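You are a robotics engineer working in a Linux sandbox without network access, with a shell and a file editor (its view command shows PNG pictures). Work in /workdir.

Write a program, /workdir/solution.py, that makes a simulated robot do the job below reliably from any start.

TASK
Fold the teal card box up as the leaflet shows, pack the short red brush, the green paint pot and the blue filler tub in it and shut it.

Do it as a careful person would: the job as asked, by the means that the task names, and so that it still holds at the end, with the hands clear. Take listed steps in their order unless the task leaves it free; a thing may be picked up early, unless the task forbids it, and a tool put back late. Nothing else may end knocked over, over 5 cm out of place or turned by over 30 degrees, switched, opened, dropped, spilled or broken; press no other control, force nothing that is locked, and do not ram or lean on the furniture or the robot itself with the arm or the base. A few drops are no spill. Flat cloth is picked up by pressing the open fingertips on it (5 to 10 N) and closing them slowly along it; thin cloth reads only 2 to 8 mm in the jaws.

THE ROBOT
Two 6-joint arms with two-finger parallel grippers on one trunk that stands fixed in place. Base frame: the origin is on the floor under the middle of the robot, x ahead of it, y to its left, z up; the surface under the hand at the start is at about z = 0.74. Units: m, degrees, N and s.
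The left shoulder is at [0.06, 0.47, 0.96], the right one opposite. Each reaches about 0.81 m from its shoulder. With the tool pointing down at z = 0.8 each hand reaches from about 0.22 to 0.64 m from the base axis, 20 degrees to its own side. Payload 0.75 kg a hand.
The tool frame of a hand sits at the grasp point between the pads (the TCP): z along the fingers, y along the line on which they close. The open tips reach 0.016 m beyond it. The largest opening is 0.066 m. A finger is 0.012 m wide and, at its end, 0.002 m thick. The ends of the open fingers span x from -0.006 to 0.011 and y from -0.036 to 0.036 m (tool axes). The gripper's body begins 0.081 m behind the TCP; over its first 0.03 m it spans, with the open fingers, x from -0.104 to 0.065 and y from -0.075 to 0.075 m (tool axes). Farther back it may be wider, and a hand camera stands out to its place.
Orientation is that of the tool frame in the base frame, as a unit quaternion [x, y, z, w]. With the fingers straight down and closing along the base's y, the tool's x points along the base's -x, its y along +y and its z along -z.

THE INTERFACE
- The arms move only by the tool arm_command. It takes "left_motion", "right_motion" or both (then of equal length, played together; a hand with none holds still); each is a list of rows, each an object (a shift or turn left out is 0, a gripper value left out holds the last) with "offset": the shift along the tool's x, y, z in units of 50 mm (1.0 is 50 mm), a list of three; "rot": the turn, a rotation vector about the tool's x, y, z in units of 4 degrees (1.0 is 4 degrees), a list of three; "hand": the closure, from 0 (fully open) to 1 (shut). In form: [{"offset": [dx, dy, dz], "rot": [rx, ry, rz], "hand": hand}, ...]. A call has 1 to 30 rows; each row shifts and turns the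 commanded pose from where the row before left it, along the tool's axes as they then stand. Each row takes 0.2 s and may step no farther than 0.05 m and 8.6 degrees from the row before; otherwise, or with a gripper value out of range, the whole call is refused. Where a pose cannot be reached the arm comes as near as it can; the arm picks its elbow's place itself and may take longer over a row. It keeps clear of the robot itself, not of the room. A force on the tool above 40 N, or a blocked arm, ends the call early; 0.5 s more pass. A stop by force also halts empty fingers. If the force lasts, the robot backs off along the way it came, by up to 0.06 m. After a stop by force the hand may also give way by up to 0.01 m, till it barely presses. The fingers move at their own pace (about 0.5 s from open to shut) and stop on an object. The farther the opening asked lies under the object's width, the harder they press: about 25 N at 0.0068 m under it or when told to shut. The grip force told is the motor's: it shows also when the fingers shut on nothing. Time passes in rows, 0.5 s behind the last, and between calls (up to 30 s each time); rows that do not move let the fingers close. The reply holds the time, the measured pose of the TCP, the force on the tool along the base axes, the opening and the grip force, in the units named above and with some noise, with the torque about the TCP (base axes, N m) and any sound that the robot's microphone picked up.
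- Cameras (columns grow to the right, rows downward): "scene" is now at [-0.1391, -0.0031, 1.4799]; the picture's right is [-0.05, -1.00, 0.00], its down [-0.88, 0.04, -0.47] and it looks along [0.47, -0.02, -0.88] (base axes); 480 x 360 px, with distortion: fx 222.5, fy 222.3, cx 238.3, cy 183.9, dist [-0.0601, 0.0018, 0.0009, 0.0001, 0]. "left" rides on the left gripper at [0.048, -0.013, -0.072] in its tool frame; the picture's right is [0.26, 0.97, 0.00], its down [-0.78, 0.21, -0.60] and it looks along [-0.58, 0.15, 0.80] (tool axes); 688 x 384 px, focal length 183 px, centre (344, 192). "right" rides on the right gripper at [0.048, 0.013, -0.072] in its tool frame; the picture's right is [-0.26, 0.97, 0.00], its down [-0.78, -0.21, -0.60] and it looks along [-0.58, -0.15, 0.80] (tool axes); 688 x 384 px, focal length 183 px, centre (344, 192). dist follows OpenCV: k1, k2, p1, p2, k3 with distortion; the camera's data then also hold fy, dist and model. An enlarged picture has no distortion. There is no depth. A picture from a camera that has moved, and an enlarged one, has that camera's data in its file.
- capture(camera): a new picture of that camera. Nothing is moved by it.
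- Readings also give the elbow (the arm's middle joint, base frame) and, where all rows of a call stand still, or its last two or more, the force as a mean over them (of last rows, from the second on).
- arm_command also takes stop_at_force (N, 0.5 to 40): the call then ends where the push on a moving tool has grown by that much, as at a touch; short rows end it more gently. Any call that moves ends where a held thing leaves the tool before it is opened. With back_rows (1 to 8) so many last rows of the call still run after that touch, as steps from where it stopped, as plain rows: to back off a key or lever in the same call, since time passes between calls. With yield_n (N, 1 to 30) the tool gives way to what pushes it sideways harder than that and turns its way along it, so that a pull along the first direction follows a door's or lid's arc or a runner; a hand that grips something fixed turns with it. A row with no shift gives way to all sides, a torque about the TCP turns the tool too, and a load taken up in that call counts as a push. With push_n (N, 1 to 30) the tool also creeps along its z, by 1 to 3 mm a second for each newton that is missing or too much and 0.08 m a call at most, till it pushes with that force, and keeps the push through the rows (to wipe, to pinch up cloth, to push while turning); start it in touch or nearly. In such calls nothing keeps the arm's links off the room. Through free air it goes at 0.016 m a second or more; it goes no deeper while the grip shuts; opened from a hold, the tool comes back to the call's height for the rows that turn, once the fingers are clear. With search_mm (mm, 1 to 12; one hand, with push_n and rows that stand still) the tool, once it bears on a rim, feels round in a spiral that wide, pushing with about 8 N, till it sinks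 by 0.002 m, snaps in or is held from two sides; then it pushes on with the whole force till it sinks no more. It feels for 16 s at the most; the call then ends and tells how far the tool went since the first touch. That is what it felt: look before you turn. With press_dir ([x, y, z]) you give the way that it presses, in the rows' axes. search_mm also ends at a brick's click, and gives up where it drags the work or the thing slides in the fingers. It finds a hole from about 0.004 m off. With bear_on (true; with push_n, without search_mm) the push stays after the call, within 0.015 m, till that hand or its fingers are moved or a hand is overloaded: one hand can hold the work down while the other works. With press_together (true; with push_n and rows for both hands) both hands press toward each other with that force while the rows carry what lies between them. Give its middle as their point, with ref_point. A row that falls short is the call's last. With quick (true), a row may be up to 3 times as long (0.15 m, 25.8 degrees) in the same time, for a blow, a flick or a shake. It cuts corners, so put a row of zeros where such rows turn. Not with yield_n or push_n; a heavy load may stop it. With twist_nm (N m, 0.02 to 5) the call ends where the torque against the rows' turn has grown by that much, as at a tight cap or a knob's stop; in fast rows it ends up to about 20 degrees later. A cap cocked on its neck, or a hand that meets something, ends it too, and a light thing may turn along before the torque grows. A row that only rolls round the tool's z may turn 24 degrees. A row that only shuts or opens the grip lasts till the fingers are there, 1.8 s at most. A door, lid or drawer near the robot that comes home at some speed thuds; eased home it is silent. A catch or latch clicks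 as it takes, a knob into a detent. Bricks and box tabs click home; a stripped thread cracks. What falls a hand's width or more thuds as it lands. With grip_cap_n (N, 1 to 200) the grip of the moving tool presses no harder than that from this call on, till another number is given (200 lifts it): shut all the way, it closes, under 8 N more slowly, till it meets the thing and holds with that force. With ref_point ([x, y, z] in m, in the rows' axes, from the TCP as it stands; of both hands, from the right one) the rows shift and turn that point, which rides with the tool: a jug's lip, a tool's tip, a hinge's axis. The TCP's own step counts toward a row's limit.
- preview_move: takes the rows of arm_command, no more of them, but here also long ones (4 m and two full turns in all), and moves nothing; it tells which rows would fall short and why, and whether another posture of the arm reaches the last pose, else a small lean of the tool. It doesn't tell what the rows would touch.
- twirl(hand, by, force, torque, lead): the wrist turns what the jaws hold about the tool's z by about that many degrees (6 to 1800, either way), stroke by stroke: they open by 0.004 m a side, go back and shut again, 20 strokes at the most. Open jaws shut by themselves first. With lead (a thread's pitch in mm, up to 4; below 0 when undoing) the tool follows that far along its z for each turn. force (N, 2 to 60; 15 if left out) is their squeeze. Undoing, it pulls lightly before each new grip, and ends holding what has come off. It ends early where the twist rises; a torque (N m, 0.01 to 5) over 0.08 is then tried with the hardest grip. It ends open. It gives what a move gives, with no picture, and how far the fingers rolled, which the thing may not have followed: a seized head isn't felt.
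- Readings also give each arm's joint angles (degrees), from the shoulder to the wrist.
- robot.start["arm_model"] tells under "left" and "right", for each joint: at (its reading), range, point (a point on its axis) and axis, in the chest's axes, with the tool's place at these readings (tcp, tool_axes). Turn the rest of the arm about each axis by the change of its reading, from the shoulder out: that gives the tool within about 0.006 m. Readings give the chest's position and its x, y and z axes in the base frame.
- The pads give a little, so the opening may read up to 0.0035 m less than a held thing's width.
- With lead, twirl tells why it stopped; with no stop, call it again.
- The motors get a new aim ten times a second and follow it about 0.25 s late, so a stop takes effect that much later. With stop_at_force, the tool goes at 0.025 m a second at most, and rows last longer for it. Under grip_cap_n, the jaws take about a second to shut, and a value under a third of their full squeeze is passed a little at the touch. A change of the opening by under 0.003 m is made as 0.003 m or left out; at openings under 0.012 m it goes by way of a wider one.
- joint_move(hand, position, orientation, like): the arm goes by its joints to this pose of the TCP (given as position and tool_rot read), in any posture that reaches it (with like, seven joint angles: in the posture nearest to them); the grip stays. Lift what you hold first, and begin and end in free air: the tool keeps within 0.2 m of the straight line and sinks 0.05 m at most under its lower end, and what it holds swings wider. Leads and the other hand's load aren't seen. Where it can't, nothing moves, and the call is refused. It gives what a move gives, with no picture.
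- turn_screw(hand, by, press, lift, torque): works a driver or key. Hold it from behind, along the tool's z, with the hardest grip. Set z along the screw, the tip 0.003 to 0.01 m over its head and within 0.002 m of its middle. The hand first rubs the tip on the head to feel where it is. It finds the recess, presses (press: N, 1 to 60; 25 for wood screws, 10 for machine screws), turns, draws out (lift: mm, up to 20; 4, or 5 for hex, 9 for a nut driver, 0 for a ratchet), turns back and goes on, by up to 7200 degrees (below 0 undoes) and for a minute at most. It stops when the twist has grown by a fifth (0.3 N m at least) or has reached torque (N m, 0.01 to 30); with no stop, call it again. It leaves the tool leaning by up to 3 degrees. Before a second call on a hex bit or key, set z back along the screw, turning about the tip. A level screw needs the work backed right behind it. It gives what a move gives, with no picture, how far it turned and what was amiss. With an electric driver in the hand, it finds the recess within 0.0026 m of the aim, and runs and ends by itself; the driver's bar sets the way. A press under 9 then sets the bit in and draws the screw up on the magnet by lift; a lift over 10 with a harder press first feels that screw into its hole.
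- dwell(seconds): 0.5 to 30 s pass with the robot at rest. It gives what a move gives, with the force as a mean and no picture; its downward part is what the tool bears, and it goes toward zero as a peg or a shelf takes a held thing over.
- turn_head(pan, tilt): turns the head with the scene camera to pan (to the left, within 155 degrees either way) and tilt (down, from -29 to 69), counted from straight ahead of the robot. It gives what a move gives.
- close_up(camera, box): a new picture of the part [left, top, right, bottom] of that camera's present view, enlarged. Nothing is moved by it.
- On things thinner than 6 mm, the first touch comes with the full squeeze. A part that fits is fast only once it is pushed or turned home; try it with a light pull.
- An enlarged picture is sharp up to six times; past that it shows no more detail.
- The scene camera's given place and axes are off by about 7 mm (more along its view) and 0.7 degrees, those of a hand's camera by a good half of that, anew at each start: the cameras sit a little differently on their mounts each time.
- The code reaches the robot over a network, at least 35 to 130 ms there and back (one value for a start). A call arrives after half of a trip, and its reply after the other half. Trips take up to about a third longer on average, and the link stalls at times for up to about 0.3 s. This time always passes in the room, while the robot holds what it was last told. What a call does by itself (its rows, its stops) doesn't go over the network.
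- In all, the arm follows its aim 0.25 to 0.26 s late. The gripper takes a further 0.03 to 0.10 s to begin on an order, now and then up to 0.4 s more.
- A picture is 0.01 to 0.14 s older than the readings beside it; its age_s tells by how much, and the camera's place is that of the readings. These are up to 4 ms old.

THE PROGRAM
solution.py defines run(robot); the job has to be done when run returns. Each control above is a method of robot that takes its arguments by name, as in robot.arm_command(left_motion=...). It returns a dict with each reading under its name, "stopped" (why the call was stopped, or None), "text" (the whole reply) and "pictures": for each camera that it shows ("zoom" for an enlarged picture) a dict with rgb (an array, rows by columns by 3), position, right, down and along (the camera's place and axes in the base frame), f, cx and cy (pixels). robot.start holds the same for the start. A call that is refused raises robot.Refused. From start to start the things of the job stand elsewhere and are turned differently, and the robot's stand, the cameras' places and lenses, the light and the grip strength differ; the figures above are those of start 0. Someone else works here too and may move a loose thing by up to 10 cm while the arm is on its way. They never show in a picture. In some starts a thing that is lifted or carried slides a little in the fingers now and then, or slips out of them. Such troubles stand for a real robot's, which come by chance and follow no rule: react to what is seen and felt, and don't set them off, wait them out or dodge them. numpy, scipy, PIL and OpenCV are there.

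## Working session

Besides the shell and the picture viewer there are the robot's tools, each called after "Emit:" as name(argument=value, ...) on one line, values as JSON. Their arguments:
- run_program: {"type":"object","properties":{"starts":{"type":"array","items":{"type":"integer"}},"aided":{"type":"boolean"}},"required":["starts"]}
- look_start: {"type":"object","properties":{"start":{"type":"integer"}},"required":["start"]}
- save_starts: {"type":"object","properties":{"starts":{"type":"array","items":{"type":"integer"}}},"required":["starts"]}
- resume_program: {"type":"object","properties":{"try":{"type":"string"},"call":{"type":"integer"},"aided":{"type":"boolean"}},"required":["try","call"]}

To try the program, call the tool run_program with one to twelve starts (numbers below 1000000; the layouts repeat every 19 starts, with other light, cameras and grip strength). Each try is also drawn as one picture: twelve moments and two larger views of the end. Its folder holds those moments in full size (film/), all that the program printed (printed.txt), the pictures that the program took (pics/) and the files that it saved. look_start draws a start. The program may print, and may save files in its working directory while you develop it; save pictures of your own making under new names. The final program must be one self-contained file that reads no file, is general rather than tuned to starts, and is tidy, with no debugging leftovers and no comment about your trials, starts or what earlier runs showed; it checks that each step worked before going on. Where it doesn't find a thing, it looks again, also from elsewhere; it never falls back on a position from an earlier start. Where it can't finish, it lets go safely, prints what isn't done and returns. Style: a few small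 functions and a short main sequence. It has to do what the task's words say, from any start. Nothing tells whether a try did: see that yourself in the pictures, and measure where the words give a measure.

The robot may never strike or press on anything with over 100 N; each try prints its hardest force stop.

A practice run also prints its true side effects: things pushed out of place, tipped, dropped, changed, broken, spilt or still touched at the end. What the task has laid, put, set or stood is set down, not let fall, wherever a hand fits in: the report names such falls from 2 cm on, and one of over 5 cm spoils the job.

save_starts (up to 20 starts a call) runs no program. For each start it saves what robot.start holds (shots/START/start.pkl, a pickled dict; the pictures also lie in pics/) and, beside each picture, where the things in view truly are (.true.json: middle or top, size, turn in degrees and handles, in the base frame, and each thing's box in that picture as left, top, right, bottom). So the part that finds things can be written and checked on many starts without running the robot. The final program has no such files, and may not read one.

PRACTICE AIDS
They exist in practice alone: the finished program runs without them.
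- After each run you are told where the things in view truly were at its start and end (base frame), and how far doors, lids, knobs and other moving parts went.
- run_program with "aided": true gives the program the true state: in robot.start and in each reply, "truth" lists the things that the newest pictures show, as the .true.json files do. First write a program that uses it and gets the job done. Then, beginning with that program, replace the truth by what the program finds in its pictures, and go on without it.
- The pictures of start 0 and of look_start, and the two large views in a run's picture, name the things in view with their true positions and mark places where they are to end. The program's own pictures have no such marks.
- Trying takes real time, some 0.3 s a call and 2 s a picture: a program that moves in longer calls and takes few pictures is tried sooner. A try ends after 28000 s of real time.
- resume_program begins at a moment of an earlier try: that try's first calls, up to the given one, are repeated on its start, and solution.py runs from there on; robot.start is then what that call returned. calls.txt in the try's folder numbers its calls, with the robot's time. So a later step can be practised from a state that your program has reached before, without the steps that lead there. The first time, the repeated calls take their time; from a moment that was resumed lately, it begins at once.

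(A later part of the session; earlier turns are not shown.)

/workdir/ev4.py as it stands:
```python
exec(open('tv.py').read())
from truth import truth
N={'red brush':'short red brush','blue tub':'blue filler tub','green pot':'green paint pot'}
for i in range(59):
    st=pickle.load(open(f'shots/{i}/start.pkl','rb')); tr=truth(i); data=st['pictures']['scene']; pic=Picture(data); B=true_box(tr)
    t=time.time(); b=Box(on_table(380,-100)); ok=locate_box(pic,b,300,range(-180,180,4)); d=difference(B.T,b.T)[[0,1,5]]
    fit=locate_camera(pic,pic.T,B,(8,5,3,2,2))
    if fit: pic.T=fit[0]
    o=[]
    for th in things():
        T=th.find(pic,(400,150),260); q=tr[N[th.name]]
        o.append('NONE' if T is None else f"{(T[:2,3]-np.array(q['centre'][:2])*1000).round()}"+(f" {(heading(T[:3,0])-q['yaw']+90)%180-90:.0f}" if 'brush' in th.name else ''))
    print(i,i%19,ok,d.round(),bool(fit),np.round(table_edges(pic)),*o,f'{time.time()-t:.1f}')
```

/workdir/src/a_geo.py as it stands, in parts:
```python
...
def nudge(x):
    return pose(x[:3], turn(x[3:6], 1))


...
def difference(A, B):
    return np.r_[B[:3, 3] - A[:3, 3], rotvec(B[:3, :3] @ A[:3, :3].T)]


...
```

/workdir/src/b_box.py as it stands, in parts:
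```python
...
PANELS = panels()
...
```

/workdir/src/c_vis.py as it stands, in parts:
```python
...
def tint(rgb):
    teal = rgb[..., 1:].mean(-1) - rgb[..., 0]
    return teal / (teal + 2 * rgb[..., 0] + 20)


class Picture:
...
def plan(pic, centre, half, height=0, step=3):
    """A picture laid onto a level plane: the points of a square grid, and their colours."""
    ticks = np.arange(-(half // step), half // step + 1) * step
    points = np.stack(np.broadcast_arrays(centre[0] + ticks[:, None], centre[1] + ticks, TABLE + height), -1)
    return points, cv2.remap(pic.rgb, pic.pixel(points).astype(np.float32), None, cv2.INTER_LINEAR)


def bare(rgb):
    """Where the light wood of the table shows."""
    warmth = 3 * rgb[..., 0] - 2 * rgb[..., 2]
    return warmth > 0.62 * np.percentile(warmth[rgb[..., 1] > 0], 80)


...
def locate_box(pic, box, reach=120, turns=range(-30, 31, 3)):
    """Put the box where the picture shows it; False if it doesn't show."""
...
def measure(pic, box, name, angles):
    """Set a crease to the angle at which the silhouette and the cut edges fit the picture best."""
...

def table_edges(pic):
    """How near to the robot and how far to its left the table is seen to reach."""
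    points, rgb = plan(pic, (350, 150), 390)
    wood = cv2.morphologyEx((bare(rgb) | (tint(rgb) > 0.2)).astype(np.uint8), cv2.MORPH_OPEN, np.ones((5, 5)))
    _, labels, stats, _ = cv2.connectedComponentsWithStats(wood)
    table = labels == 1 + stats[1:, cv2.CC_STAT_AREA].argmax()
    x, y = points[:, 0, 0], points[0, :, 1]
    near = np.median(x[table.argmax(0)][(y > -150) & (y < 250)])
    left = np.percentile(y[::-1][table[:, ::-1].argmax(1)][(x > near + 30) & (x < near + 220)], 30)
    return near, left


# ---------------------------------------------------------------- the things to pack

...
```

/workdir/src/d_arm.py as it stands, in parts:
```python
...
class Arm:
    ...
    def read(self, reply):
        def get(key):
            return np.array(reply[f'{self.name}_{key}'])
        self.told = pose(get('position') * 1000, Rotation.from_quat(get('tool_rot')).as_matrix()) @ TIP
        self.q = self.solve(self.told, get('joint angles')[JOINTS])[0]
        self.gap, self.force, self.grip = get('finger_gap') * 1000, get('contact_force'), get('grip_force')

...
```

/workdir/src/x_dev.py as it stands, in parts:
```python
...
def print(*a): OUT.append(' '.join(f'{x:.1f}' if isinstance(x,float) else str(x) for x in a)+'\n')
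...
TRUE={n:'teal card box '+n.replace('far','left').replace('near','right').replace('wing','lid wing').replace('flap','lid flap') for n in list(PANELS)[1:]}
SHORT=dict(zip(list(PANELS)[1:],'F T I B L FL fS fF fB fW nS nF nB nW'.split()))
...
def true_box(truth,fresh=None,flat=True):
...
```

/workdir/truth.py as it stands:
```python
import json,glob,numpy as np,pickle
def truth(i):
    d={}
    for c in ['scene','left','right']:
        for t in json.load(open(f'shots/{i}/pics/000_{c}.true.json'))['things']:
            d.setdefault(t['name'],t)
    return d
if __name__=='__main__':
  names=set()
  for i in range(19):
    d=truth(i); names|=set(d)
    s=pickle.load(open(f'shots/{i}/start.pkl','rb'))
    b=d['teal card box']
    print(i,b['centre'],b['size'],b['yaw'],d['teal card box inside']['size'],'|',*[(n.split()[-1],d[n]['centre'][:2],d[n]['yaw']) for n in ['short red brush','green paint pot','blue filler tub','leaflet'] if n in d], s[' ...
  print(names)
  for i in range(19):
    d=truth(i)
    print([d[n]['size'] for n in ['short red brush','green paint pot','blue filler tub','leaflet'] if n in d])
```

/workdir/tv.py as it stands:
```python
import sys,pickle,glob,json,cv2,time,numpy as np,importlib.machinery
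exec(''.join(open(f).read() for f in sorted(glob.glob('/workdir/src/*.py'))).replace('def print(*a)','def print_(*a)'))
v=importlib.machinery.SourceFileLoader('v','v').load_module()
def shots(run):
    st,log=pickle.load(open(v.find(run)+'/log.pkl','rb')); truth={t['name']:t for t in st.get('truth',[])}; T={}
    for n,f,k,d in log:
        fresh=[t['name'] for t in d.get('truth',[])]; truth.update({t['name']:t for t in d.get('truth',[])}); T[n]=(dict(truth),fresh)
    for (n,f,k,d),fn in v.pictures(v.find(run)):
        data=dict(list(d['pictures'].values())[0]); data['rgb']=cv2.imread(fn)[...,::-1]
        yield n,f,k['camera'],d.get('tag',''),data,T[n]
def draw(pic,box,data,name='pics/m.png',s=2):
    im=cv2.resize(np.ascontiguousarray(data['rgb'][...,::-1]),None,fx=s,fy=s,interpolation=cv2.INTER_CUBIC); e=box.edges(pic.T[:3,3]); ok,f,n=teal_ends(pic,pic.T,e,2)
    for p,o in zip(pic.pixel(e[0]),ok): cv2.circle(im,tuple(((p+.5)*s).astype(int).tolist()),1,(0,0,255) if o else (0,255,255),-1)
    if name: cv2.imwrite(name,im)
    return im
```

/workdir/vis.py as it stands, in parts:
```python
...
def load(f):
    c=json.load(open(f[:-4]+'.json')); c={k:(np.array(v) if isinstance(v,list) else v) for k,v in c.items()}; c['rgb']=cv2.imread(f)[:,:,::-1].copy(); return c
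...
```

View /workdir/pics/m.png

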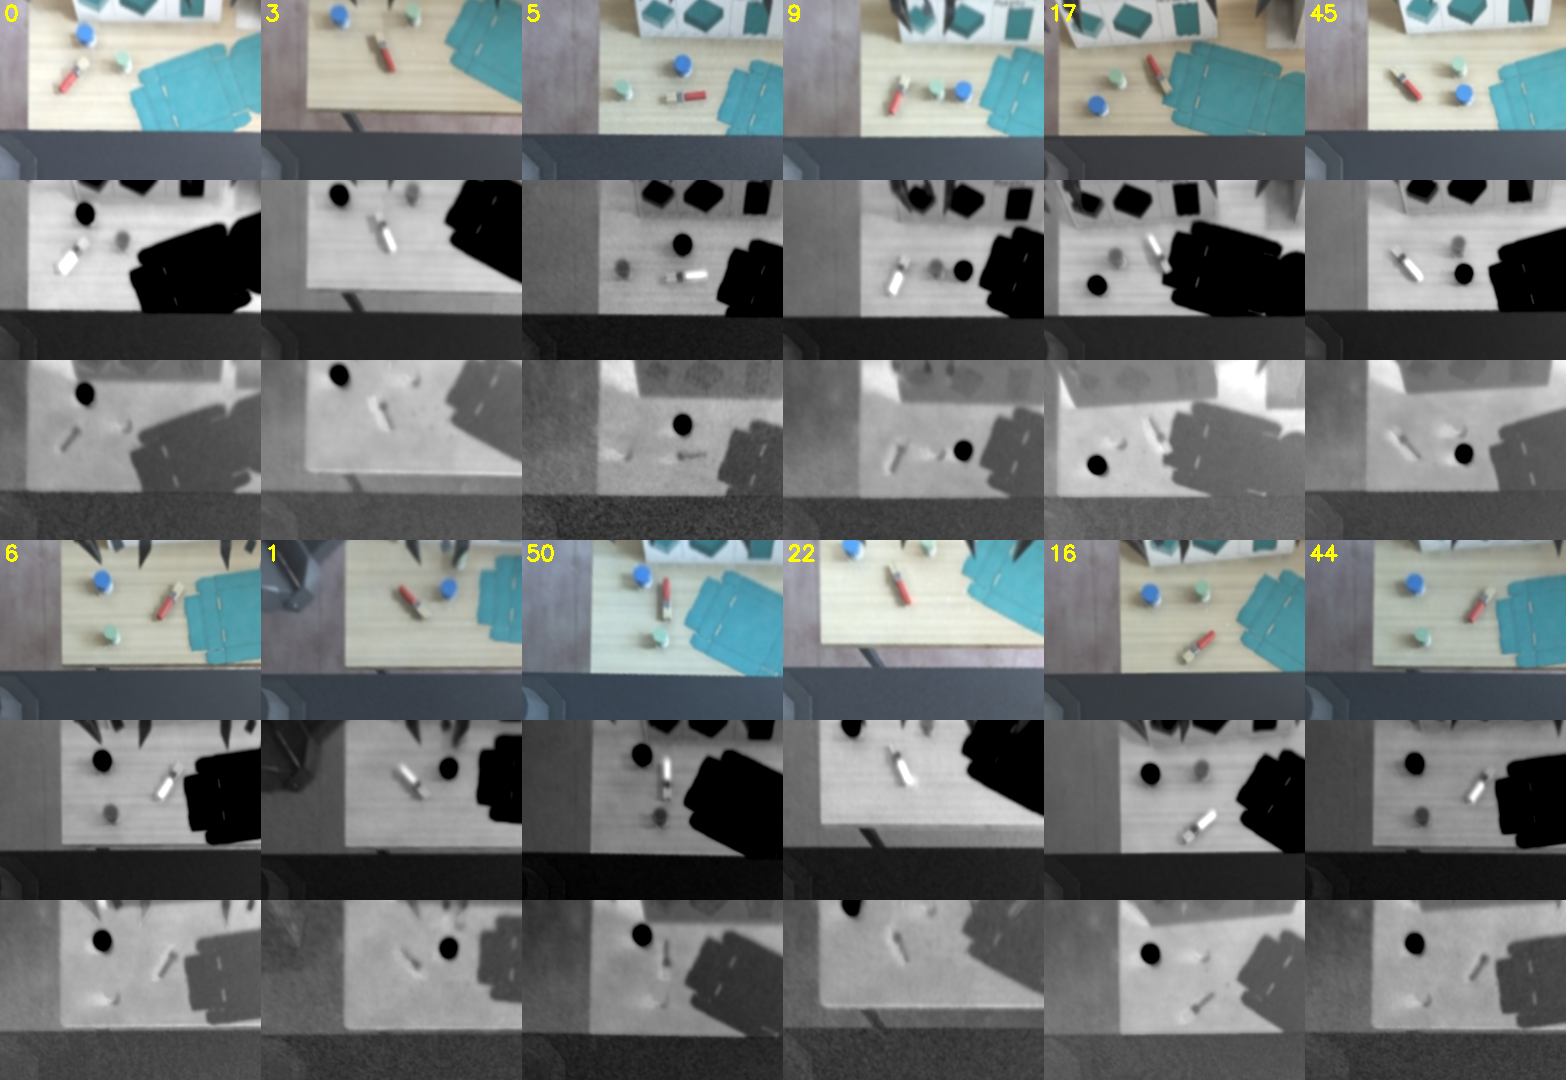

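```bash
cd /workdir && python3 - <<'E'
s=open('src/c_vis.py').read()
s=s.replace('''    warmth = 3 * rgb[..., 0] - 2 * rgb[..., 2]
    return warmth > 0.62 * np.percentile(warmth[rgb[..., 1] > 0], 80)''','''    light = 3 * rgb[..., 1] - 2 * rgb[..., 2]
    return (light > 0.7 * np.percentile(light[rgb[..., 1] > 0], 85)) & (tint(rgb) < 0.1)''')
i=s.index("def table_edges"); j=s.index("# ---------------------------------------------------------------- the things")
s=s[:i]+'''def table_edges(pic):
    """How near to the robot and how far to its left the table is seen to reach."""
    points, rgb = plan(pic, (400, 280), 220)
    x, y, wood = points[:, 0, 0], points[0, :, 1], bare(rgb) | (tint(rgb) > 0.2)
    near = x[np.argmax(wood[:, y < 260].mean(1) > 0.5)] + 8
    return near, y[wood[(x > near) & (x < near + 200)].mean(0) > 0.4].max() - 5


'''+s[j:]
open('src/c_vis.py','w').write(s)
E
python3 ev4.py | sort -n -k2 -s | awk '{$3="";print}' | cut -c1-60 | sed 's/\[[^]]*\] True//' | awk '{printf "%s:%s %s%s | ",$1,$2,$3,$4} NR%6==0{print ""}'; python3 ev2.py 2>&1 | head -1
cat > ev2.py <<'E'
exec(open('tv.py').read())
C=pickle.load(open('C0.pkl','rb')); rng=np.random.default_rng(0)
for run in sys.argv[1:]:
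  for n,f,cam,tag,data,(truth,fresh) in shots(run):
    if cam!='scene' or f!='close_up' or tag in('tipped','roll','top','under','stand','ear'): continue
    b=true_box(truth,fresh); T0=b.T; b.T=T0@nudge([*rng.uniform(-30,30,2),0,0,0,rng.uniform(-8,8)])
    pic=Picture(data,C); ok=locate_box(pic,b); out=[]; t=time.time()
    for name in list(PANELS)[1:]:
        if TRUE[name] not in fresh or name in('wall top','inner wall'): continue
        a=b.angle[name]; sc=measure(pic,b,name,np.arange(-44 if 'ear' in name.split()[-1] else 0,112,2.)); m=b.angle[name]; b.angle[name]=a
        if abs(m-a)>5 or abs(a)>3: out.append(f'{SHORT[name]} {a:.0f}{m-a:+.0f}'+('!!' if abs(m-a)>6 else ''))
    print(run,n,tag,difference(T0,b.T)[[0,1,5]],'|',' '.join(out),f'{(time.time()-t):.1f}s')
E
python3 ev2.py 024 029 033 039 043
```

```text
0:0 [231.452.] | 19:0 [231.449.] | 38:0 [231.446.] | 57:0 [228.449.] | 1:1 [246.299.] | 20:1 [243.302.] | 
39:1 [246.299.] | 58:1 [243.302.] | 2:2 [231.347.] | 21:2 [234.350.] | 40:2 [228.350.] | 3:3 [294.401.] | 
22:3 [294.401.] | 41:3 [294.401.] | 4:4 [231.494.] | 23:4 [231.494.] | 42:4 [231.494.] | 5:5 [234.299.] | 
24:5 [234.299.] | 43:5 [231.302.] | 6:6 [249.347.] | 25:6 [249.350.] | 44:6 [249.347.] | 7:7 [231.350.] | 
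26:7 [231.350.] | 45:7 [231.350.] | 8:8 [246.449.] | 27:8 [249.449.] | 46:8 [249.449.] | 9:9 [231.299.] | 
28:9 [231.299.] | 47:9 [231.296.] | 10:10 [246.350.] | 29:10 [249.347.] | 48:10 [246.350.] | 11:11 [231.404.] | 
30:11 [228.398.] | 49:11 [231.398.] | 12:12 [234.347.] | 31:12 [231.350.] | 50:12 [231.350.] | 13:13 [231.401.] | 
32:13 [231.398.] | 51:13 [234.401.] | 14:14 [246.449.] | 33:14 [243.452.] | 52:14 [246.446.] | 15:15 [231.347.] | 
34:15 [231.347.] | 53:15 [231.350.] | 16:16 [231.299.] | 35:16 [234.299.] | 54:16 [234.299.] | 17:17 [231.494.] | 
36:17 [231.494.] | 55:17 [231.494.] | 18:18 [228.401.] | 37:18 [228.401.] | 56:18 [231.398.] | 024 69 broken [ 0.1 -1.7 -0.1] | fS 28+82!! fF 0+86!! fB 0-8!! nS 0+16!! nF 0+88!! 2.0s
024 93 broken [-0.1 -1.6 -0.2] | fS 90+2 fF -41+137!! fB -42+152!! nS 10-0 2.0s
029 148 upright [-0.3  0.3 -0.1] | F 88+6!! fS 88+0 fF 89+1 fB -41+141!! nS 90+0 nF 90+0 nB -40+4 2.0s
033 148 upright [-0.3  0.3 -0.1] | F 88+6 fS 88+0 fF 89+1 fB -41+141!! nS 90+0 nF 90+0 nB -40+4 2.0s
033 158 sq [1.5 9.7 1.7] | F 90+16!! L -0+14!! fS 90+4 fF 90-4 fB -41+129!! nS 90+0 nF 90+2 nB -40+4 2.0s
033 180 ears [ 0.1  0.4 -0. ] | F 90+0 fS 90+0 fF 90-4 fB 88-0 nS 90+0 nF 90+2 nB 90-2 1.9s
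039 217 wings [ 0. -0. -0.] | fS 90-2 fB 88+0 fW 59-1 nS 90+2 nB 90+0 nW 47-1 1.9s
039 235 flap [ 0.1 -0.2  0. ] | FL 103-1 fS 90-2 fB 88+0 fW 59-1 nS 90+2 nB 90+0 nW 47-1 1.9s
039 275 packed [ 0.3 -0.7 -0.1] | F 89-1 B 40-0 FL 103+1 fB 88-0 fW 59-1 nB 90+0 nW 47+1 1.7s
039 286 beside [ 1.5 -0.6  0. ] | B 91-1 L 36-0 FL 103+3 fS 90+20!! fB 90-4 fW 59+51!! nS 90-30!! nB 90+20!! nW 47+1 1.9s
039 288 squeezed [ 1.8 -0.6  0.2] | B 90+0 L 38-2 FL 103+5 fS 90+20!! fB 90-4 fW 114-4 nS 90+0 nB 90+20!! nW 49-3 1.6s
039 291 in [ 0.5 -1.2  0.2] | F 89+21!! L 66-0 FL 103+7!! fS 90+20!! fB 100-8!! fW 88+22!! nS 88-6!! nB 100+10!! nW 18+12!! 1.6s
039 302 later [ 0.1 -1.5  0. ] | F 89+3 B 86+0 L 82-0 FL 102+8!! fS 90+20!! fB 89-5 fW 88+22!! nS 89+1 nW -5+33!! 1.6s
039 304 later [ 0.1 -1.5 -0. ] | F 89+3 B 86+0 L 82-0 FL 102+8!! fS 90+20!! fB 89-5 fW 88+22!! nS 89+1 nW -5+33!! 1.6s
039 306 later [ 0.1 -1.5  0. ] | F 89+3 B 86+0 L 82-0 FL 102+8!! fS 90+20!! fB 89-5 fW 88+22!! nS 89+1 nW -5+33!! 1.7s
039 307 end [ 0.1 -1.5  0.1] | F 89+3 B 86+0 L 82-0 FL 102+8!! fS 90+20!! fB 89-5 fW 88+22!! nS 89+1 nW -5+33!! 1.7s
043 288 beside [ 1.9 -1.   0.2] | F 89+1 B 91+1 L 36+42!! FL 103+7!! fS 90+20!! fB 90-4 fW 59+51!! nS 90-30!! nW 47+3 1.8s
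043 290 squeezed [ 1.7 -1.  -0. ] | B 90+2 L 36+72!! FL 103+7!! fS 90+20!! fB 90-4 fW 116-6!! nS 90+0 nB 90+18!! nW 114-66!! 1.8s
043 293 in [ 0.8 -1.2  0.4] | F 89+21!! B 90-0 L 63+1 FL 103+7!! fS 90+20!! fB 90-4 fW 88+22!! nS 90+0 nW 88-54!! 1.8s
043 302 later [-0.1 -1.8 -0. ] | F 89-1 B 90+2 L 92-0 FL 102-42!! fS 90+0 fB 90-0 fW 88+22!! nS 90+0 nW 88+22!! 1.9s
043 304 later [-0.2 -2.  -0.2] | F 89-7!! B 90+2 L 92-0 FL 102-42!! fS 90+0 fB 90+20!! fW 88+22!! nS 90+0 nW 88+22!! 1.8s
043 305 end [-0.1 -1.7 -0.1] | F 89-1 B 90+2 L 92-0 FL 102-42!! fS 90+2 fB 90+20!! fW 88+22!! nS 90+0 nW 88+22!! 1.8s
```

```bash
cd /workdir && grep -n -A62 "def shut" runs/038_start0/solution.py | sed -n 22,64p; ./o 038 | tail -22; ./o 033 | head -30
```

```text
722-        other.follow([self.prongs(other, v, z, 40, -f) for v, z, f in keyed((125, 60, 0), (4, 92, 59, 0), (5, 78.5, 59, 1.5))])
723-        self.rep('tuck', other)  #dev
724-        self.snap('tuck', (0, 0, 40), 60)  #dev
725-        for a, b in ((74, 77), (77, 80)):
726-            arm.follow([pressed(90, angle, 115, 30, 3.5) for angle in np.linspace(a, b, 4)[1:]])
727-            self.rep(f'lid {b}', arm)  #dev
728-        self.snap('in', (0, 0, 40), 60)  #dev
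729-        if not DRY and true_box(self.robot.truth).angle['flap'] < 80: return  #dev
730-        other.follow([self.prongs(other, v, z, 40) for v, z in keyed((80, 59), (2, 92, 63), (3, 140, 75))])
731-        arm.follow([pressed(90, angle, 115, 30, 4) for angle in np.linspace(80, 90, 5)[1:]])
732-        self.rep('lid 90', arm)  #dev
733-        for force in (6, 12):
734-            arm.follow([pressed(90, 90, 115, 30, force)] * 6)
735-            self.rep(f'press {force}', arm)  #dev
736-        self.robot.dwell(seconds=10)
737-        arm.follow([pressed(90, angle, 115, 30, force) for angle, force in keyed((90, 10), (3, 90, 1), (4, 82, 0))])
738-        self.rep('eased', arm)  #dev
739-        arm.follow([pressed(90, angle, 115, 30) for angle in np.linspace(82, 40, 8)])
740-        self.rep('free', arm)  #dev
741-        self.robot.dwell(seconds=10)
742-        self.rep('later', arm)  #dev
743-
744-
745-FRONT = ('front wall', 'wall top', 'inner wall', 'far front ear', 'near front ear', 'far side', 'near side')
746-# ================= dev helpers
747-import pickle, base64, zlib
748-np.set_printoptions(precision=1,suppress=True,linewidth=200)
749-OUT=[]
750-def print(*a): OUT.append(' '.join(f'{x:.1f}' if isinstance(x,float) else str(x) for x in a)+'\n')
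751-class Rec:
752-    def __init__(s,robot): s.r=robot; s.start=robot.start; s.Refused=robot.Refused; s.log=[]; s.truth={t['name']:t for t in robot.start.get('truth',[])}; s.fresh=list(s.truth); s.n=0; s.tag=''; s.time=0
753-    def __getattr__(s,f):
754-        def g(**k):
755-            r=getattr(s.r,f)(**k); s.n+=1; s.time=r.get('time_s',s.time)
756-            if r.get('truth'): s.truth.update({t['name']:t for t in r['truth']}); s.fresh=[t['name'] for t in r['truth']]
757-            d={a:b for a,b in r.items() if a!='pictures'}; d['pictures']={c:{a:b for a,b in p.items() if a!='rgb'} for c,p in r.get('pictures',{}).items()}; d['tag']=s.tag
758-            s.log.append((s.n,f,k,d))
759-            if r.get('stopped'): print('STOPPED',s.n,r['stopped'])
760-            extra=[l for l in r.get('text','').split('\n') if l and not l.startswith(('left_','right_','time_s','chest','head pan')) and 'joints allow' not in l and 'stops so far' not in l]
761-            if extra and f not in('capture','close_up'): print('TEXT',s.n,' '.join(extra)[:300])
762-            return r
763-        return g
[257] grip box [361.9   1.6  -0.2] [-0.  -0.1  0.6]  | gap 19.6 grip 25.4 err [ 2.3  2.3 -1.7] F [-5.2  1.1  9.6]
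(array([364., -41.]), 1.0)
[264] grip box [361.9   1.6  -0.2] [-0.  -0.   0.6]  | gap 48.8 grip 24.7 err [-0.   2.9 -2.4] F [-3.2  0.4  5.6]
(array([399.,  16.]), 42.0)
[271] grip box [361.9   1.6  -0.3] [-0.1  0.1  0.6]  | gap 40.9 grip 25.2 err [ 1.1  0.6 -1.9] F [-2.3  3.6 10. ]
(array([326.,  16.]), 1.0)
== MARK packed call 278 t 664.8
[278] back box [361.9   1.6  -0.3] [-0.1 -0.   0.6] B=41 FL=95 fW=94 nW=91 | gap 54.7 grip 0.2 err [ 0.9  1.1 -1. ] F [-1.3  0.1  2.3]
[280] gripped box [360.4   1.1  -0.2] [-0.1 -0.1  0.8] | gap 2.0 grip 25.4 err [-1.  -1.9 -0.8] F [-3.6  5.1  2.8]
[282] upright box [360.2   1.3  -0.3] [-0.1 -0.1  0.7] B=87 L=6 FL=95 fW=94 nW=91 | gap 49.9 grip 0.0 err [-3.5  1.5 -0.8] F [-2.5 -3.5  3.7]
[283] 25 box [360.2   1.1  -0.2] [-0.1 -0.   0.7] B=91 L=37 FL=95 fW=94 nW=91 | gap 49.9 grip 0.6 err [-1.4  0.8 -2.4] F [-1.8 -2.6  3.2]
[287] let go box [360.2   1.4  -0.2] [-0.1 -0.   0.7] B=91 L=38 FL=95 fW=94 nW=91 | gap 49.9 grip 0.6 err [-1.4  0.8 -2.4] F [-1.8 -2.6  3.2]
[288] 74 box [360.4   2.4  -0.2] [-0.1  0.   1. ] B=91 L=75 FL=95 fW=94 nW=91 | gap 49.9 grip 0.0 err [-0.1 -1.  -1.8] F [-0.   0.7 -0.3]
[289] tuck box [360.4   2.4  -0.2] [-0.1  0.   1. ] B=90 L=75 FL=109 fW=94 nW=91 | gap 49.9 grip 0.1 err [ 0.6 -0.8 -1. ] F [-2.6  2.5  7.8]
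[291] lid 77 box [360.4   2.5  -0.2] [-0.1  0.   1. ] B=90 L=79 FL=112 fW=94 nW=91 | gap 49.9 grip 0.0 err [-0.3 -1.  -2.3] F [-1.6 -1.6  1.9]
[292] lid 80 box [360.4   2.5  -0.2] [-0.1  0.   1. ] B=89 L=83 FL=120 fW=94 nW=91 | gap 49.7 grip 0.0 err [-0.2 -1.4 -2.6] F [-1.7 -2.   1.3]
[295] lid 90 box [360.4   2.3  -0.2] [-0.1  0.   1. ] B=90 L=92 FL=95 fW=94 nW=91 | gap 49.7 grip 0.1 err [-0.5 -0.8 -2.7] F [-2.2 -4.  -2.1]
[296] press 6 box [360.4   2.3  -0.2] [-0.1  0.   1. ] B=90 L=92 FL=95 fW=94 nW=91 | gap 49.9 grip 0.1 err [-0.5 -0.5 -3. ] F [-0.6 -0.9 -1.7]
[297] press 12 box [360.4   2.3  -0.2] [-0.1  0.   1. ] B=90 L=92 FL=95 fW=94 nW=91 | gap 49.9 grip 0.4 err [-0.2 -0.3 -3.5] F [-2.  -3.3 -4.5]
[299] eased box [360.4   2.5  -0.2] [-0.1  0.   1. ] B=87 L=85 FL=95 fW=94 nW=91 | gap 49.7 grip 0.1 err [-1.2  1.6  1.1] F [-0.5 -1.5  3.3]
[300] free box [360.4   2.4  -0.2] [-0.1  0.   1. ] B=75 L=60 FL=95 fW=94 nW=91 | gap 49.9 grip 0.2 err [-0.3  1.  -1. ] F [-1.8 -2.8  7.4]
[301] later box [360.4   2.5  -0.2] [-0.1  0.1  1. ] B=74 L=60 FL=95 fW=94 nW=91 | gap 49.9 grip 0.2 err [-0.3  1.  -1. ] F [-1.8 -2.8  7.4]
[147] upright box [355.5 -25.3  -0.1] [-0.1 -0.  -1.2] T=4 I=3 fB=-41 nB=-40 | gap 59.4 grip 0.2 err [-0.2 -1.2  0.8] F [ 1.7 -4.5 -1.7]
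STOPPED 149 stopped in row 21 (left hand): the held thing left the tool; the commanded pose is now the measured one
TEXT 149 stopped in row 21 (left hand): the held thing left the tool; the commanded pose is now the measured one
[150] roll 135 box [355.5 -25.3  -0.1] [-0.1 -0.  -1.2] T=98 I=34 | gap 34.4 grip 2.6 err [-0.6  0.7  1.5] F [ 0.9 -1.4 -5. ]
[151] low box [355.4 -25.1   0. ] [-0.   0.  -1.1] T=97 I=48 | gap 36.9 grip 5.2 err [-3.  -1.8 -2.7] F [-2.2  4.2  0.7]
[152] squeezed box [355.4 -25.1  -0. ] [-0.1  0.  -1.1] T=71 I=110 | gap 8.5 grip 18.6 err [-2.7  0.8 -0.9] F [ 1.9 -2.3 -6.1]
[153] lean -5 box [355.4 -25.1  -0. ] [-0.1  0.  -1.1] T=79 I=102 | gap 8.8 grip 19.4 err [-2.8 -1.  -2.3] F [  0.8   0.2 -11.7]
TEXT 154 heard: click, click
[154] lean -10 box [355.4 -25.2  -0.1] [-0.1 -0.  -1.1] F=91 T=80 I=101 | gap 10.4 grip 23.2 err [-2.9 -1.8 -3.5] F [-1.5  3.8 -2. ]
[155] lean -15 box [355.5 -25.2  -0. ] [-0.  -0.  -1.1] F=91 T=80 I=101 | gap 13.9 grip 25.2 err [-3.  -1.7 -3.9] F [-1.1  3.  -1.8]
[156] lean -20 box [355.5 -25.3  -0. ] [-0.  -0.  -1.1] F=91 T=80 I=101 | gap 17.3 grip 24.8 err [-3.1 -1.6 -4.1] F [-2.7  4.4  3.9]
[157] lean 0 box [355.5 -25.3  -0. ] [-0.1 -0.  -1.1] T=80 I=101 | gap 8.3 grip 23.6 err [-2.6  0.3 -2.8] F [-1.1  2.1 -7. ]
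[160] free box [355.4 -25.2   0. ] [-0.1  0.  -1.1] T=80 I=101 fB=-41 nB=-40 | gap 40.0 grip 0.0 err [-2.1 -3.8 -5.4] F [ 3.1  6.4 -9.5]
[163] 40 box [355.5 -23.7  -0.1] [-0.1 -0.  -1.1] fB=43 | gap 44.5 grip 1.3 err [-0.8  1.7 -0.3] F [-3.3 -2.7  3.6]
[164] top box [356.2 -23.1  -0.1] [ 0.   0.  -1.2] fB=150 | gap 23.6 grip 0.1 err [ 1.9 -0.4  1.5] F [ 2.3  3.  -3.8]
[166] held box [356.5 -22.6  -0.1] [ 0.   0.  -0.9] fB=149 | gap 23.6 grip 0.1 err [ 1.9 -0.4  1.5] F [ 2.3  3.  -3.8]
[168] rest box [356.5 -22.4  -0.1] [ 0.  -0.1 -0.9] | gap 23.6 grip 0.0 err [ 1.1 -0.2  0.5] F [ 1.1  1.8 -0.9]
[170] 40 box [357.2 -21.8   0.2] [-0.2  0.  -0.6] nB=40 | gap 44.1 grip 0.3 err [ 0.8 -0.   1.3] F [ 1.   0.9 -2.6]
[171] top box [358.2 -21.1  -0.1] [ 0.  -0.  -0.6] nB=152 | gap 23.0 grip 0.0 err [-1.1  1.   0. ] F [-0.6  1.5  0.3]
[173] held box [357.8 -21.1  -0.1] [ 0.   0.  -0.7] nB=152 | gap 23.0 grip 0.0 err [-1.1  1.   0. ] F [-0.6  1.5  0.3]
[175] rest box [357.8 -21.   -0.1] [ 0.   0.  -0.7] | gap 23.2 grip 0.1 err [-0.2 -1.1 -0.1] F [-3.6 -4.4  6.9]
[180] slid box [339.4  79.7   0.2] [-0.2 -0.  -0.4] | gap 30.2 grip 0.0 err [-1.5  0.7 -2.6] F [  1.5  -1.1 -15.4]
== MARK backears call 181 t 429.1
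```

```bash
cd /workdir && ./o 043; ./o 039 | head -40; python3 - <<'E'
import pickle
st,log=pickle.load(open('runs/033_start0/log.pkl','rb'))
for n,f,k,d in log:
    if 'click' in d.get('text',''): print(n,[x for x in d if x not in('truth',)]); print(d['text'][-400:])
E
```

```text
[276] back box [347.    8.7  -0.2] [-0.1 -0.   0.6] B=40 FL=103 fW=59 nW=47 | gap 54.7 grip 0.0 err [ 1.3  1.3 -1.4] F [-4.5  2.3  7.4]
[278] gripped box [346.6   8.5  -0.2] [-0.1  0.   0.4] | gap 2.0 grip 25.4 err [ 0.3 -1.3 -0.5] F [-4.7  6.2  1.2]
[281] upright box [344.9 -13.   -0. ] [-0.   0.1  0. ] B=88 L=6 FL=103 fW=59 nW=47 | gap 66.1 grip 0.0 err [-3.   4.8  3.7] F [-2.9 -3.6  2.6]
[282] 34 box [345.1 -13.   -0. ] [ 0.  0. -0.] B=91 L=35 FL=103 fW=59 nW=47 | gap 66.1 grip 0.1 err [-2.5  4.7  2.6] F [-0.9 -1.1  0.9]
[287] beside box [345.2 -13.   -0.2] [-0.1 -0.1  0. ] B=91 L=36 FL=103 fW=59 nW=47 | gap 65.9 grip 0.2 err [1.1 1.9 1.2] F [-2.9  5.5  3.7]
[289] squeezed box [351.4  -4.8  -0.2] [-0.1  0.  -1.5] B=90 L=36 FL=103 fW=116 nW=114 | gap 66.1 grip 0.2 err [0.  2.2 2.7] F [-11.5  -0.2  -0.6]
[289] squeezed box [351.4  -4.8  -0.2] [-0.1  0.  -1.5] B=90 L=36 FL=103 fW=116 nW=114 | gap 66.1 grip 0.1 err [ 8.   4.5 -0.2] F [ 7.1  3.9 -2.8]
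[291] 64 box [356.8   2.1  -0.1] [-0.1 -0.1 -1.4] B=91 L=60 FL=103 fW=118 nW=114 | gap 66.1 grip 0.1 err [-1.3  0.5  0.5] F [-10.9  -2.1  -0. ]
[291] 64 box [356.8   2.1  -0.1] [-0.1 -0.1 -1.4] B=91 L=60 FL=103 fW=118 nW=114 | gap 66.1 grip 0.1 err [9.3 5.3 2.1] F [ 6.8 -0.1 -5.1]
[292] in box [352.1   4.5  -0.1] [-0.1 -0.   0.2] B=90 L=63 FL=103 fW=88 nW=88 | gap 66.1 grip 0.0 err [-2.8 -0.2 -1. ] F [ 2.   2.7 -1.7]
[295] lid 74 box [352.4  11.3  -0.2] [-0.1 -0.1  1.7] B=91 L=74 FL=103 fW=88 nW=88 | gap 66.1 grip 0.1 err [-0.7 -1.3 -2.3] F [-0.5 -0.2 -0.3]
[296] lid 80 box [352.6  12.3  -0.2] [-0.1 -0.1  1.7] B=91 L=81 FL=103 fW=88 nW=88 | gap 66.1 grip 0.0 err [-0.4 -0.4 -3. ] F [ 2.4  3.5 -2.9]
[297] lid 90 box [352.6  12.3  -0.2] [-0.1 -0.1  1.7] B=91 L=92 FL=102 fW=88 nW=88 | gap 66.1 grip 0.1 err [-0.1 -1.3 -2.1] F [ 1.4  1.8 -3.1]
[298] held box [352.8  12.4  -0.2] [-0.1 -0.   1.9] B=91 L=92 FL=102 fW=88 nW=88 | gap 66.1 grip 0.1 err [-0.1 -1.3 -2.1] F [ 1.4  1.8 -3.1]
[299] eased box [352.8  12.4  -0.2] [-0.1 -0.   1.9] B=90 L=92 FL=102 fW=88 nW=88 | gap 66.1 grip 0.1 err [-0.3  0.6  1.3] F [-1.7 -2.5  1.6]
[300] free box [352.8  12.4  -0.2] [-0.1 -0.   1.9] B=90 L=92 FL=102 fW=88 nW=88 | gap 66.1 grip 0.0 err [ 1.7  0.5 -0.3] F [ 0.7  1.2 -1.3]
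[302] later box [352.8  12.4  -0.2] [-0.1 -0.   1.9] B=90 L=92 FL=102 fW=88 nW=88 | gap 66.1 grip 0.0 err [ 1.7  0.5 -0.3] F [ 0.7  1.2 -1.3]
[304] later box [352.8  12.4  -0.2] [-0.1 -0.   1.9] B=90 L=92 FL=102 fW=88 nW=88 | gap 66.1 grip 0.0 err [ 1.7  0.5 -0.3] F [ 0.7  1.2 -1.3]
[183] pinned box [339.4  79.5   0.3] [ 0.1 -0.1 -0.4] | gap 58.3 grip 0.1 err [-0.  -1.2  1.3] F [ -1.3   3.  -19.7]
[186] touch box [339.4  79.5   0.3] [ 0.1 -0.1 -0.4] fW=0 | gap 65.3 grip 7.4 err [-2.4  1.1  0.5] F [-15.8  -1.6   0.9]
[187] up box [340.6  79.1   0.3] [ 0.1  0.  -0.9] fW=7 | gap 62.3 grip 0.1 err [-33.1  14.5  -4.8] F [ 2.5  1.9 -1.4]
[188] off box [340.5  79.    0.2] [ 0.   0.1 -0.9] fW=7 | gap 62.3 grip 0.0 err [ 0.1 -1.8  1.1] F [ 2.2  2.3 -4.6]
[190] under box [340.6  79.    0.2] [ 0.1  0.  -0.9] fW=8 | gap 60.8 grip 4.0 err [1.8 0.2 0.9] F [-9.3 -2.3  3.9]
[191] top 83 box [340.7  78.8   0.2] [ 0.1  0.  -0.9] fW=83 | gap 24.8 grip 2.4 err [4.  0.1 3.1] F [-5.5  1.7 -4.7]
[192] top 101 box [340.6  78.9   0.2] [ 0.1  0.1 -0.9] fW=102 | gap 24.8 grip 2.3 err [-1.   0.2  2.4] F [-6.4 -0.8  0.3]
[194] held box [340.6  78.8   0.2] [ 0.1  0.1 -0.9] fW=106 | gap 24.8 grip 2.3 err [-1.   0.2  2.4] F [-6.4 -0.8  0.3]
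[195] rest box [340.6  78.8   0.2] [ 0.1  0.1 -0.9] fW=59 | gap 23.9 grip 0.0 err [ 0.7 -0.9  0.9] F [ 0.8  1.2 -1.7]
[199] dragged box [365.7  84.6   0.3] [ 0.1  0.  -0.1] fW=59 | gap 58.3 grip 0.0 err [ 2.1  1.8 -1.5] F [-2.7  4.1  4.7]
[204] touch box [365.8  84.1   0.2] [0.1 0.1 0. ] nW=1 | gap 64.8 grip 6.7 err [ 1.4 -0.5  0.2] F [18.8  5.4 -8.7]
[205] up box [360.5  85.1   0.1] [ 0.1 -0.   2. ] nW=27 | gap 64.3 grip 5.5 err [ 2.6 -3.4 -3.2] F [12.4  3.6 -4.3]
[206] off box [360.5  85.1   0.2] [0.1 0.  2. ] nW=8 | gap 62.1 grip 0.1 err [ 0.4 -0.3 -0. ] F [ 1.6  3.1 -4.1]
[208] under box [360.5  85.1   0.2] [0.1 0.  2. ] nW=8 | gap 60.8 grip 4.3 err [-2.  -0.5  0.6] F [ 10.7   5.2 -10.2]
[209] top 91 box [360.2  86.2   0.3] [0.1 0.  3. ] nW=82 | gap 25.4 grip 2.4 err [0.2 1.6 2.7] F [ 6.9  1.  -6.3]
[210] top 91 box [360.2  86.2   0.3] [0.1 0.  3. ] nW=82 | gap 25.4 grip 2.9 err [-0.4  1.6  2.7] F [ 6.8  0.7 -6.2]
[212] held box [360.1  86.1   0.3] [0.1 0.  3. ] nW=83 | gap 25.4 grip 2.9 err [-0.4  1.6  2.7] F [ 6.8  0.7 -6.2]
[213] rest box [360.   86.1   0.3] [0.1 0.  3. ] nW=47 | gap 24.5 grip 0.1 err [-0.8  0.6  2.3] F [ 4.8  3.6 -6.2]
[216] wings box [360.1  85.6   0.3] [0.1 0.  3.1] fW=59 nW=47 | gap 58.3 grip 0.1 err [ 3.1  2.3 -1.2] F [-4.   7.2  5. ]
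[222] touch box [360.3  85.    0.2] [0.1 0.1 3.1] FL=2 | gap 65.5 grip 10.5 err [-1.5  2.3  0.8] F [  7.8  19.  -17.2]
[223] up box [360.3  85.1   0.2] [0.1 0.1 3.2] FL=38 | gap 64.1 grip 6.4 err [-1.2  2.6  2.4] F [  5.5  15.3 -20.3]
[224] off box [360.3  85.1   0.2] [ 0.1 -0.   3.2] FL=15 | gap 61.9 grip 0.2 err [-2.2 -0.4  1.7] F [ 1.6  1.3 -0.1]
[226] under box [360.3  85.1   0.3] [0.1 0.  3.2] FL=14 | gap 60.5 grip 3.7 err [-1.6 -0.9  1.3] F [  8.3  11.7 -17.8]
[227] top 164 box [360.3  85.1   0.3] [0.1 0.  3.2] FL=166 | gap 22.7 grip 0.1 err [-0.4  2.1  1.4] F [ 1.   1.6 -5.7]
[228] top 168 box [360.3  85.1   0.3] [0.1 0.  3.2] FL=170 | gap 22.7 grip 0.1 err [-1.7  1.6 -0.1] F [ 2.1  2.1 -7.4]
[230] held box [360.3  85.1   0.3] [0.1 0.  3.2] FL=171 | gap 22.7 grip 0.1 err [-1.7  1.6 -0.1] F [ 2.1  2.1 -7.4]
[231] rest box [360.3  85.1   0.2] [0.1 0.1 3.2] FL=103 | gap 23.2 grip 0.1 err [-2.1  0.8  2.6] F [ 6.7  4.8 -6.9]
[237] gripped box [360.8  83.4   0. ] [-0.1 -0.1  3.2] | gap 8.5 grip 25.0 err [ 2.2 -1.  -0.8] F [-1.7  1.3  1.5]
[238] slid box [345.4   9.4   0.9] [ 0.3 -0.   0.2] FL=103 fW=59? nW=47 | gap 8.5 grip 24.8 err [1.2 0.1 0.4] F [ 0.6 -1.8 -3.9]
[240] tipped box [344.8   8.9   6.7] [-4.6  0.  -0.1] B=9? FL=103 fW=59 nW=47 | gap 8.5 grip 25.2 err [ 0.9 -0.7 -1.4] F [-1.4  1.9  2.8]
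[243] under box [347.4  11.2   0.5] [ 0.2 -0.   0.3] B=2 L=2 FL=103 fW=59 nW=47 | gap 62.3 grip 0.0 err [2.  1.1 2. ] F [ 1.8  1.  -1. ]
[245] stand box [347.   11.2   0.5] [-0.5 -0.   0.5] B=15? L=13 FL=103 fW=59 nW=47 | gap 62.5 grip 0.7 err [0.2 1.1 1.9] F [-0.3  0.5  0.8]
[246] stand box [347.1  11.    1.5] [-1.2 -0.   0.5] B=40? L=14 FL=103 fW=59 nW=47 | gap 62.5 grip 0.0 err [-0.1  0.2  2.3] F [1.  1.5 1.3]
[247] stand box [347.1  10.8  -0.2] [-0.1 -0.1  0.6] B=90 L=11 FL=103 fW=59 nW=47 | gap 62.3 grip 0.0 err [-1.4  1.9  2.5] F [ 1.9  3.6 -2.1]
[249] held box [347.1  10.6   0.1] [-0.3  0.   0.5] B=90 L=11 FL=103 fW=59 nW=47 | gap 62.3 grip 0.0 err [-1.4  1.9  2.5] F [ 1.9  3.6 -2.1]
[250] rest box [347.   10.5  -0.1] [-0.2 -0.   0.5] B=41? FL=103 fW=59 nW=47 | gap 62.3 grip 0.1 err [-1.2  0.6  1.8] F [2.1 1.8 1.2]
[255] grip box [347.   10.4  -0.2] [-0.1 -0.2  0.5]  | gap 21.2 grip 24.8 err [ 3.   2.4 -1.7] F [-6.1  1.4 10.8]
(array([345., -33.]), 1.0)
[262] grip box [347.    8.5  -0.2] [-0.1 -0.   0.6]  | gap 48.8 grip 24.8 err [ 0.8  1.5 -2.4] F [-4.   1.3  6.4]
(array([384.,  25.]), 43.0)
154 ['stopped', 'text', 'time_s', 'left_position', 'left_tool_rot', 'left_contact_force', 'left_moment', 'left_finger_gap', 'left_grip_force', 'left_joint angles', 'left_elbow', 'right_position', 'right_tool_rot', 'right_contact_force', 'right_moment', 'right_finger_gap', 'right_grip_force', 'right_joint angles', 'right_elbow', "left joints allow a turn about the tool's z of", 'chest position', 'chest axes', 'head pan, tilt', 'heard', 'pictures', 'tag']
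t: [0.0, 0.15, -0.12]
right_finger_gap: 0.0401
right_grip_force: 0.1
right_joint angles: [43.7, 34.4, 0.0, 107.4, 51.4, 24.1, -88.4]
right_elbow: [0.2179, -0.319, 1.174]
left joints allow a turn about the tool's z of: [230.0, -120.0]
chest position: [-0.0005, 0.0002, 0.96]
chest axes: [[1.0, 0.0, 0.0004], [0.0, 1.0, -0.0001], [-0.0004, 0.0001, 1.0]]
head pan, tilt: [-0.1, 58.1]
heard: click, click
```

```bash
cd /workdir && grep -n -A8 "def prongs" runs/038_start0/solution.py; sed -n 712,722p runs/038_start0/solution.py; ./v 043 3 1 all
```

```text
696:    def prongs(self, arm, v, z, tilt, fv=0, fz=0):
697-        """Both open fingertips side by side across the box, the hand leaning to its own side."""
698-        T = self.box.T @ aim((0, v, z), (0, -arm.side * sin(tilt), -cos(tilt)), -arm.side * X)
699-        return Step(T, 50, self.box.T[:3, :3] @ (0, fv, fz))
700-
701-    def shut(self, holder, arm):
702-        def pressed(wall, lid, reach, tilt, force=0, inward=0):
703-            x, _, z = turn(-Y, wall) @ X * 45 + turn(-Y, wall + lid) @ (reach, 0, -CARD / 2 - 5 * abs(sin(wall + lid + tilt)))
704-            fx, _, fz = turn(-Y, wall + lid) @ (-inward, 0, force)
        self.rep('25', arm)  #dev
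        self.snap('25', (0, 0, 60), 80)  #dev
        self.let_go(holder)
        other = holder.arm
        other.go(pose((0, 80, 0)) @ other.goal)
        other.travel(self.prongs(other, 125, 60, 40).T, 50, height=60)
        self.rep('let go', arm)  #dev
        self.box.T = self.box.T if DRY else true_box(self.robot.truth, self.robot.fresh).T  #dev
        arm.follow([pressed(90, *key) for key in keyed((36, 115, 38, 2.5, 2), (8, 74, 115, 30, 2, 0))])
        self.rep('74', arm)  #dev
        other.follow([self.prongs(other, v, z, 40, -f) for v, z, f in keyed((125, 60, 0), (4, 92, 59, 0), (5, 78.5, 59, 1.5))])
runs/043_start0 6
```

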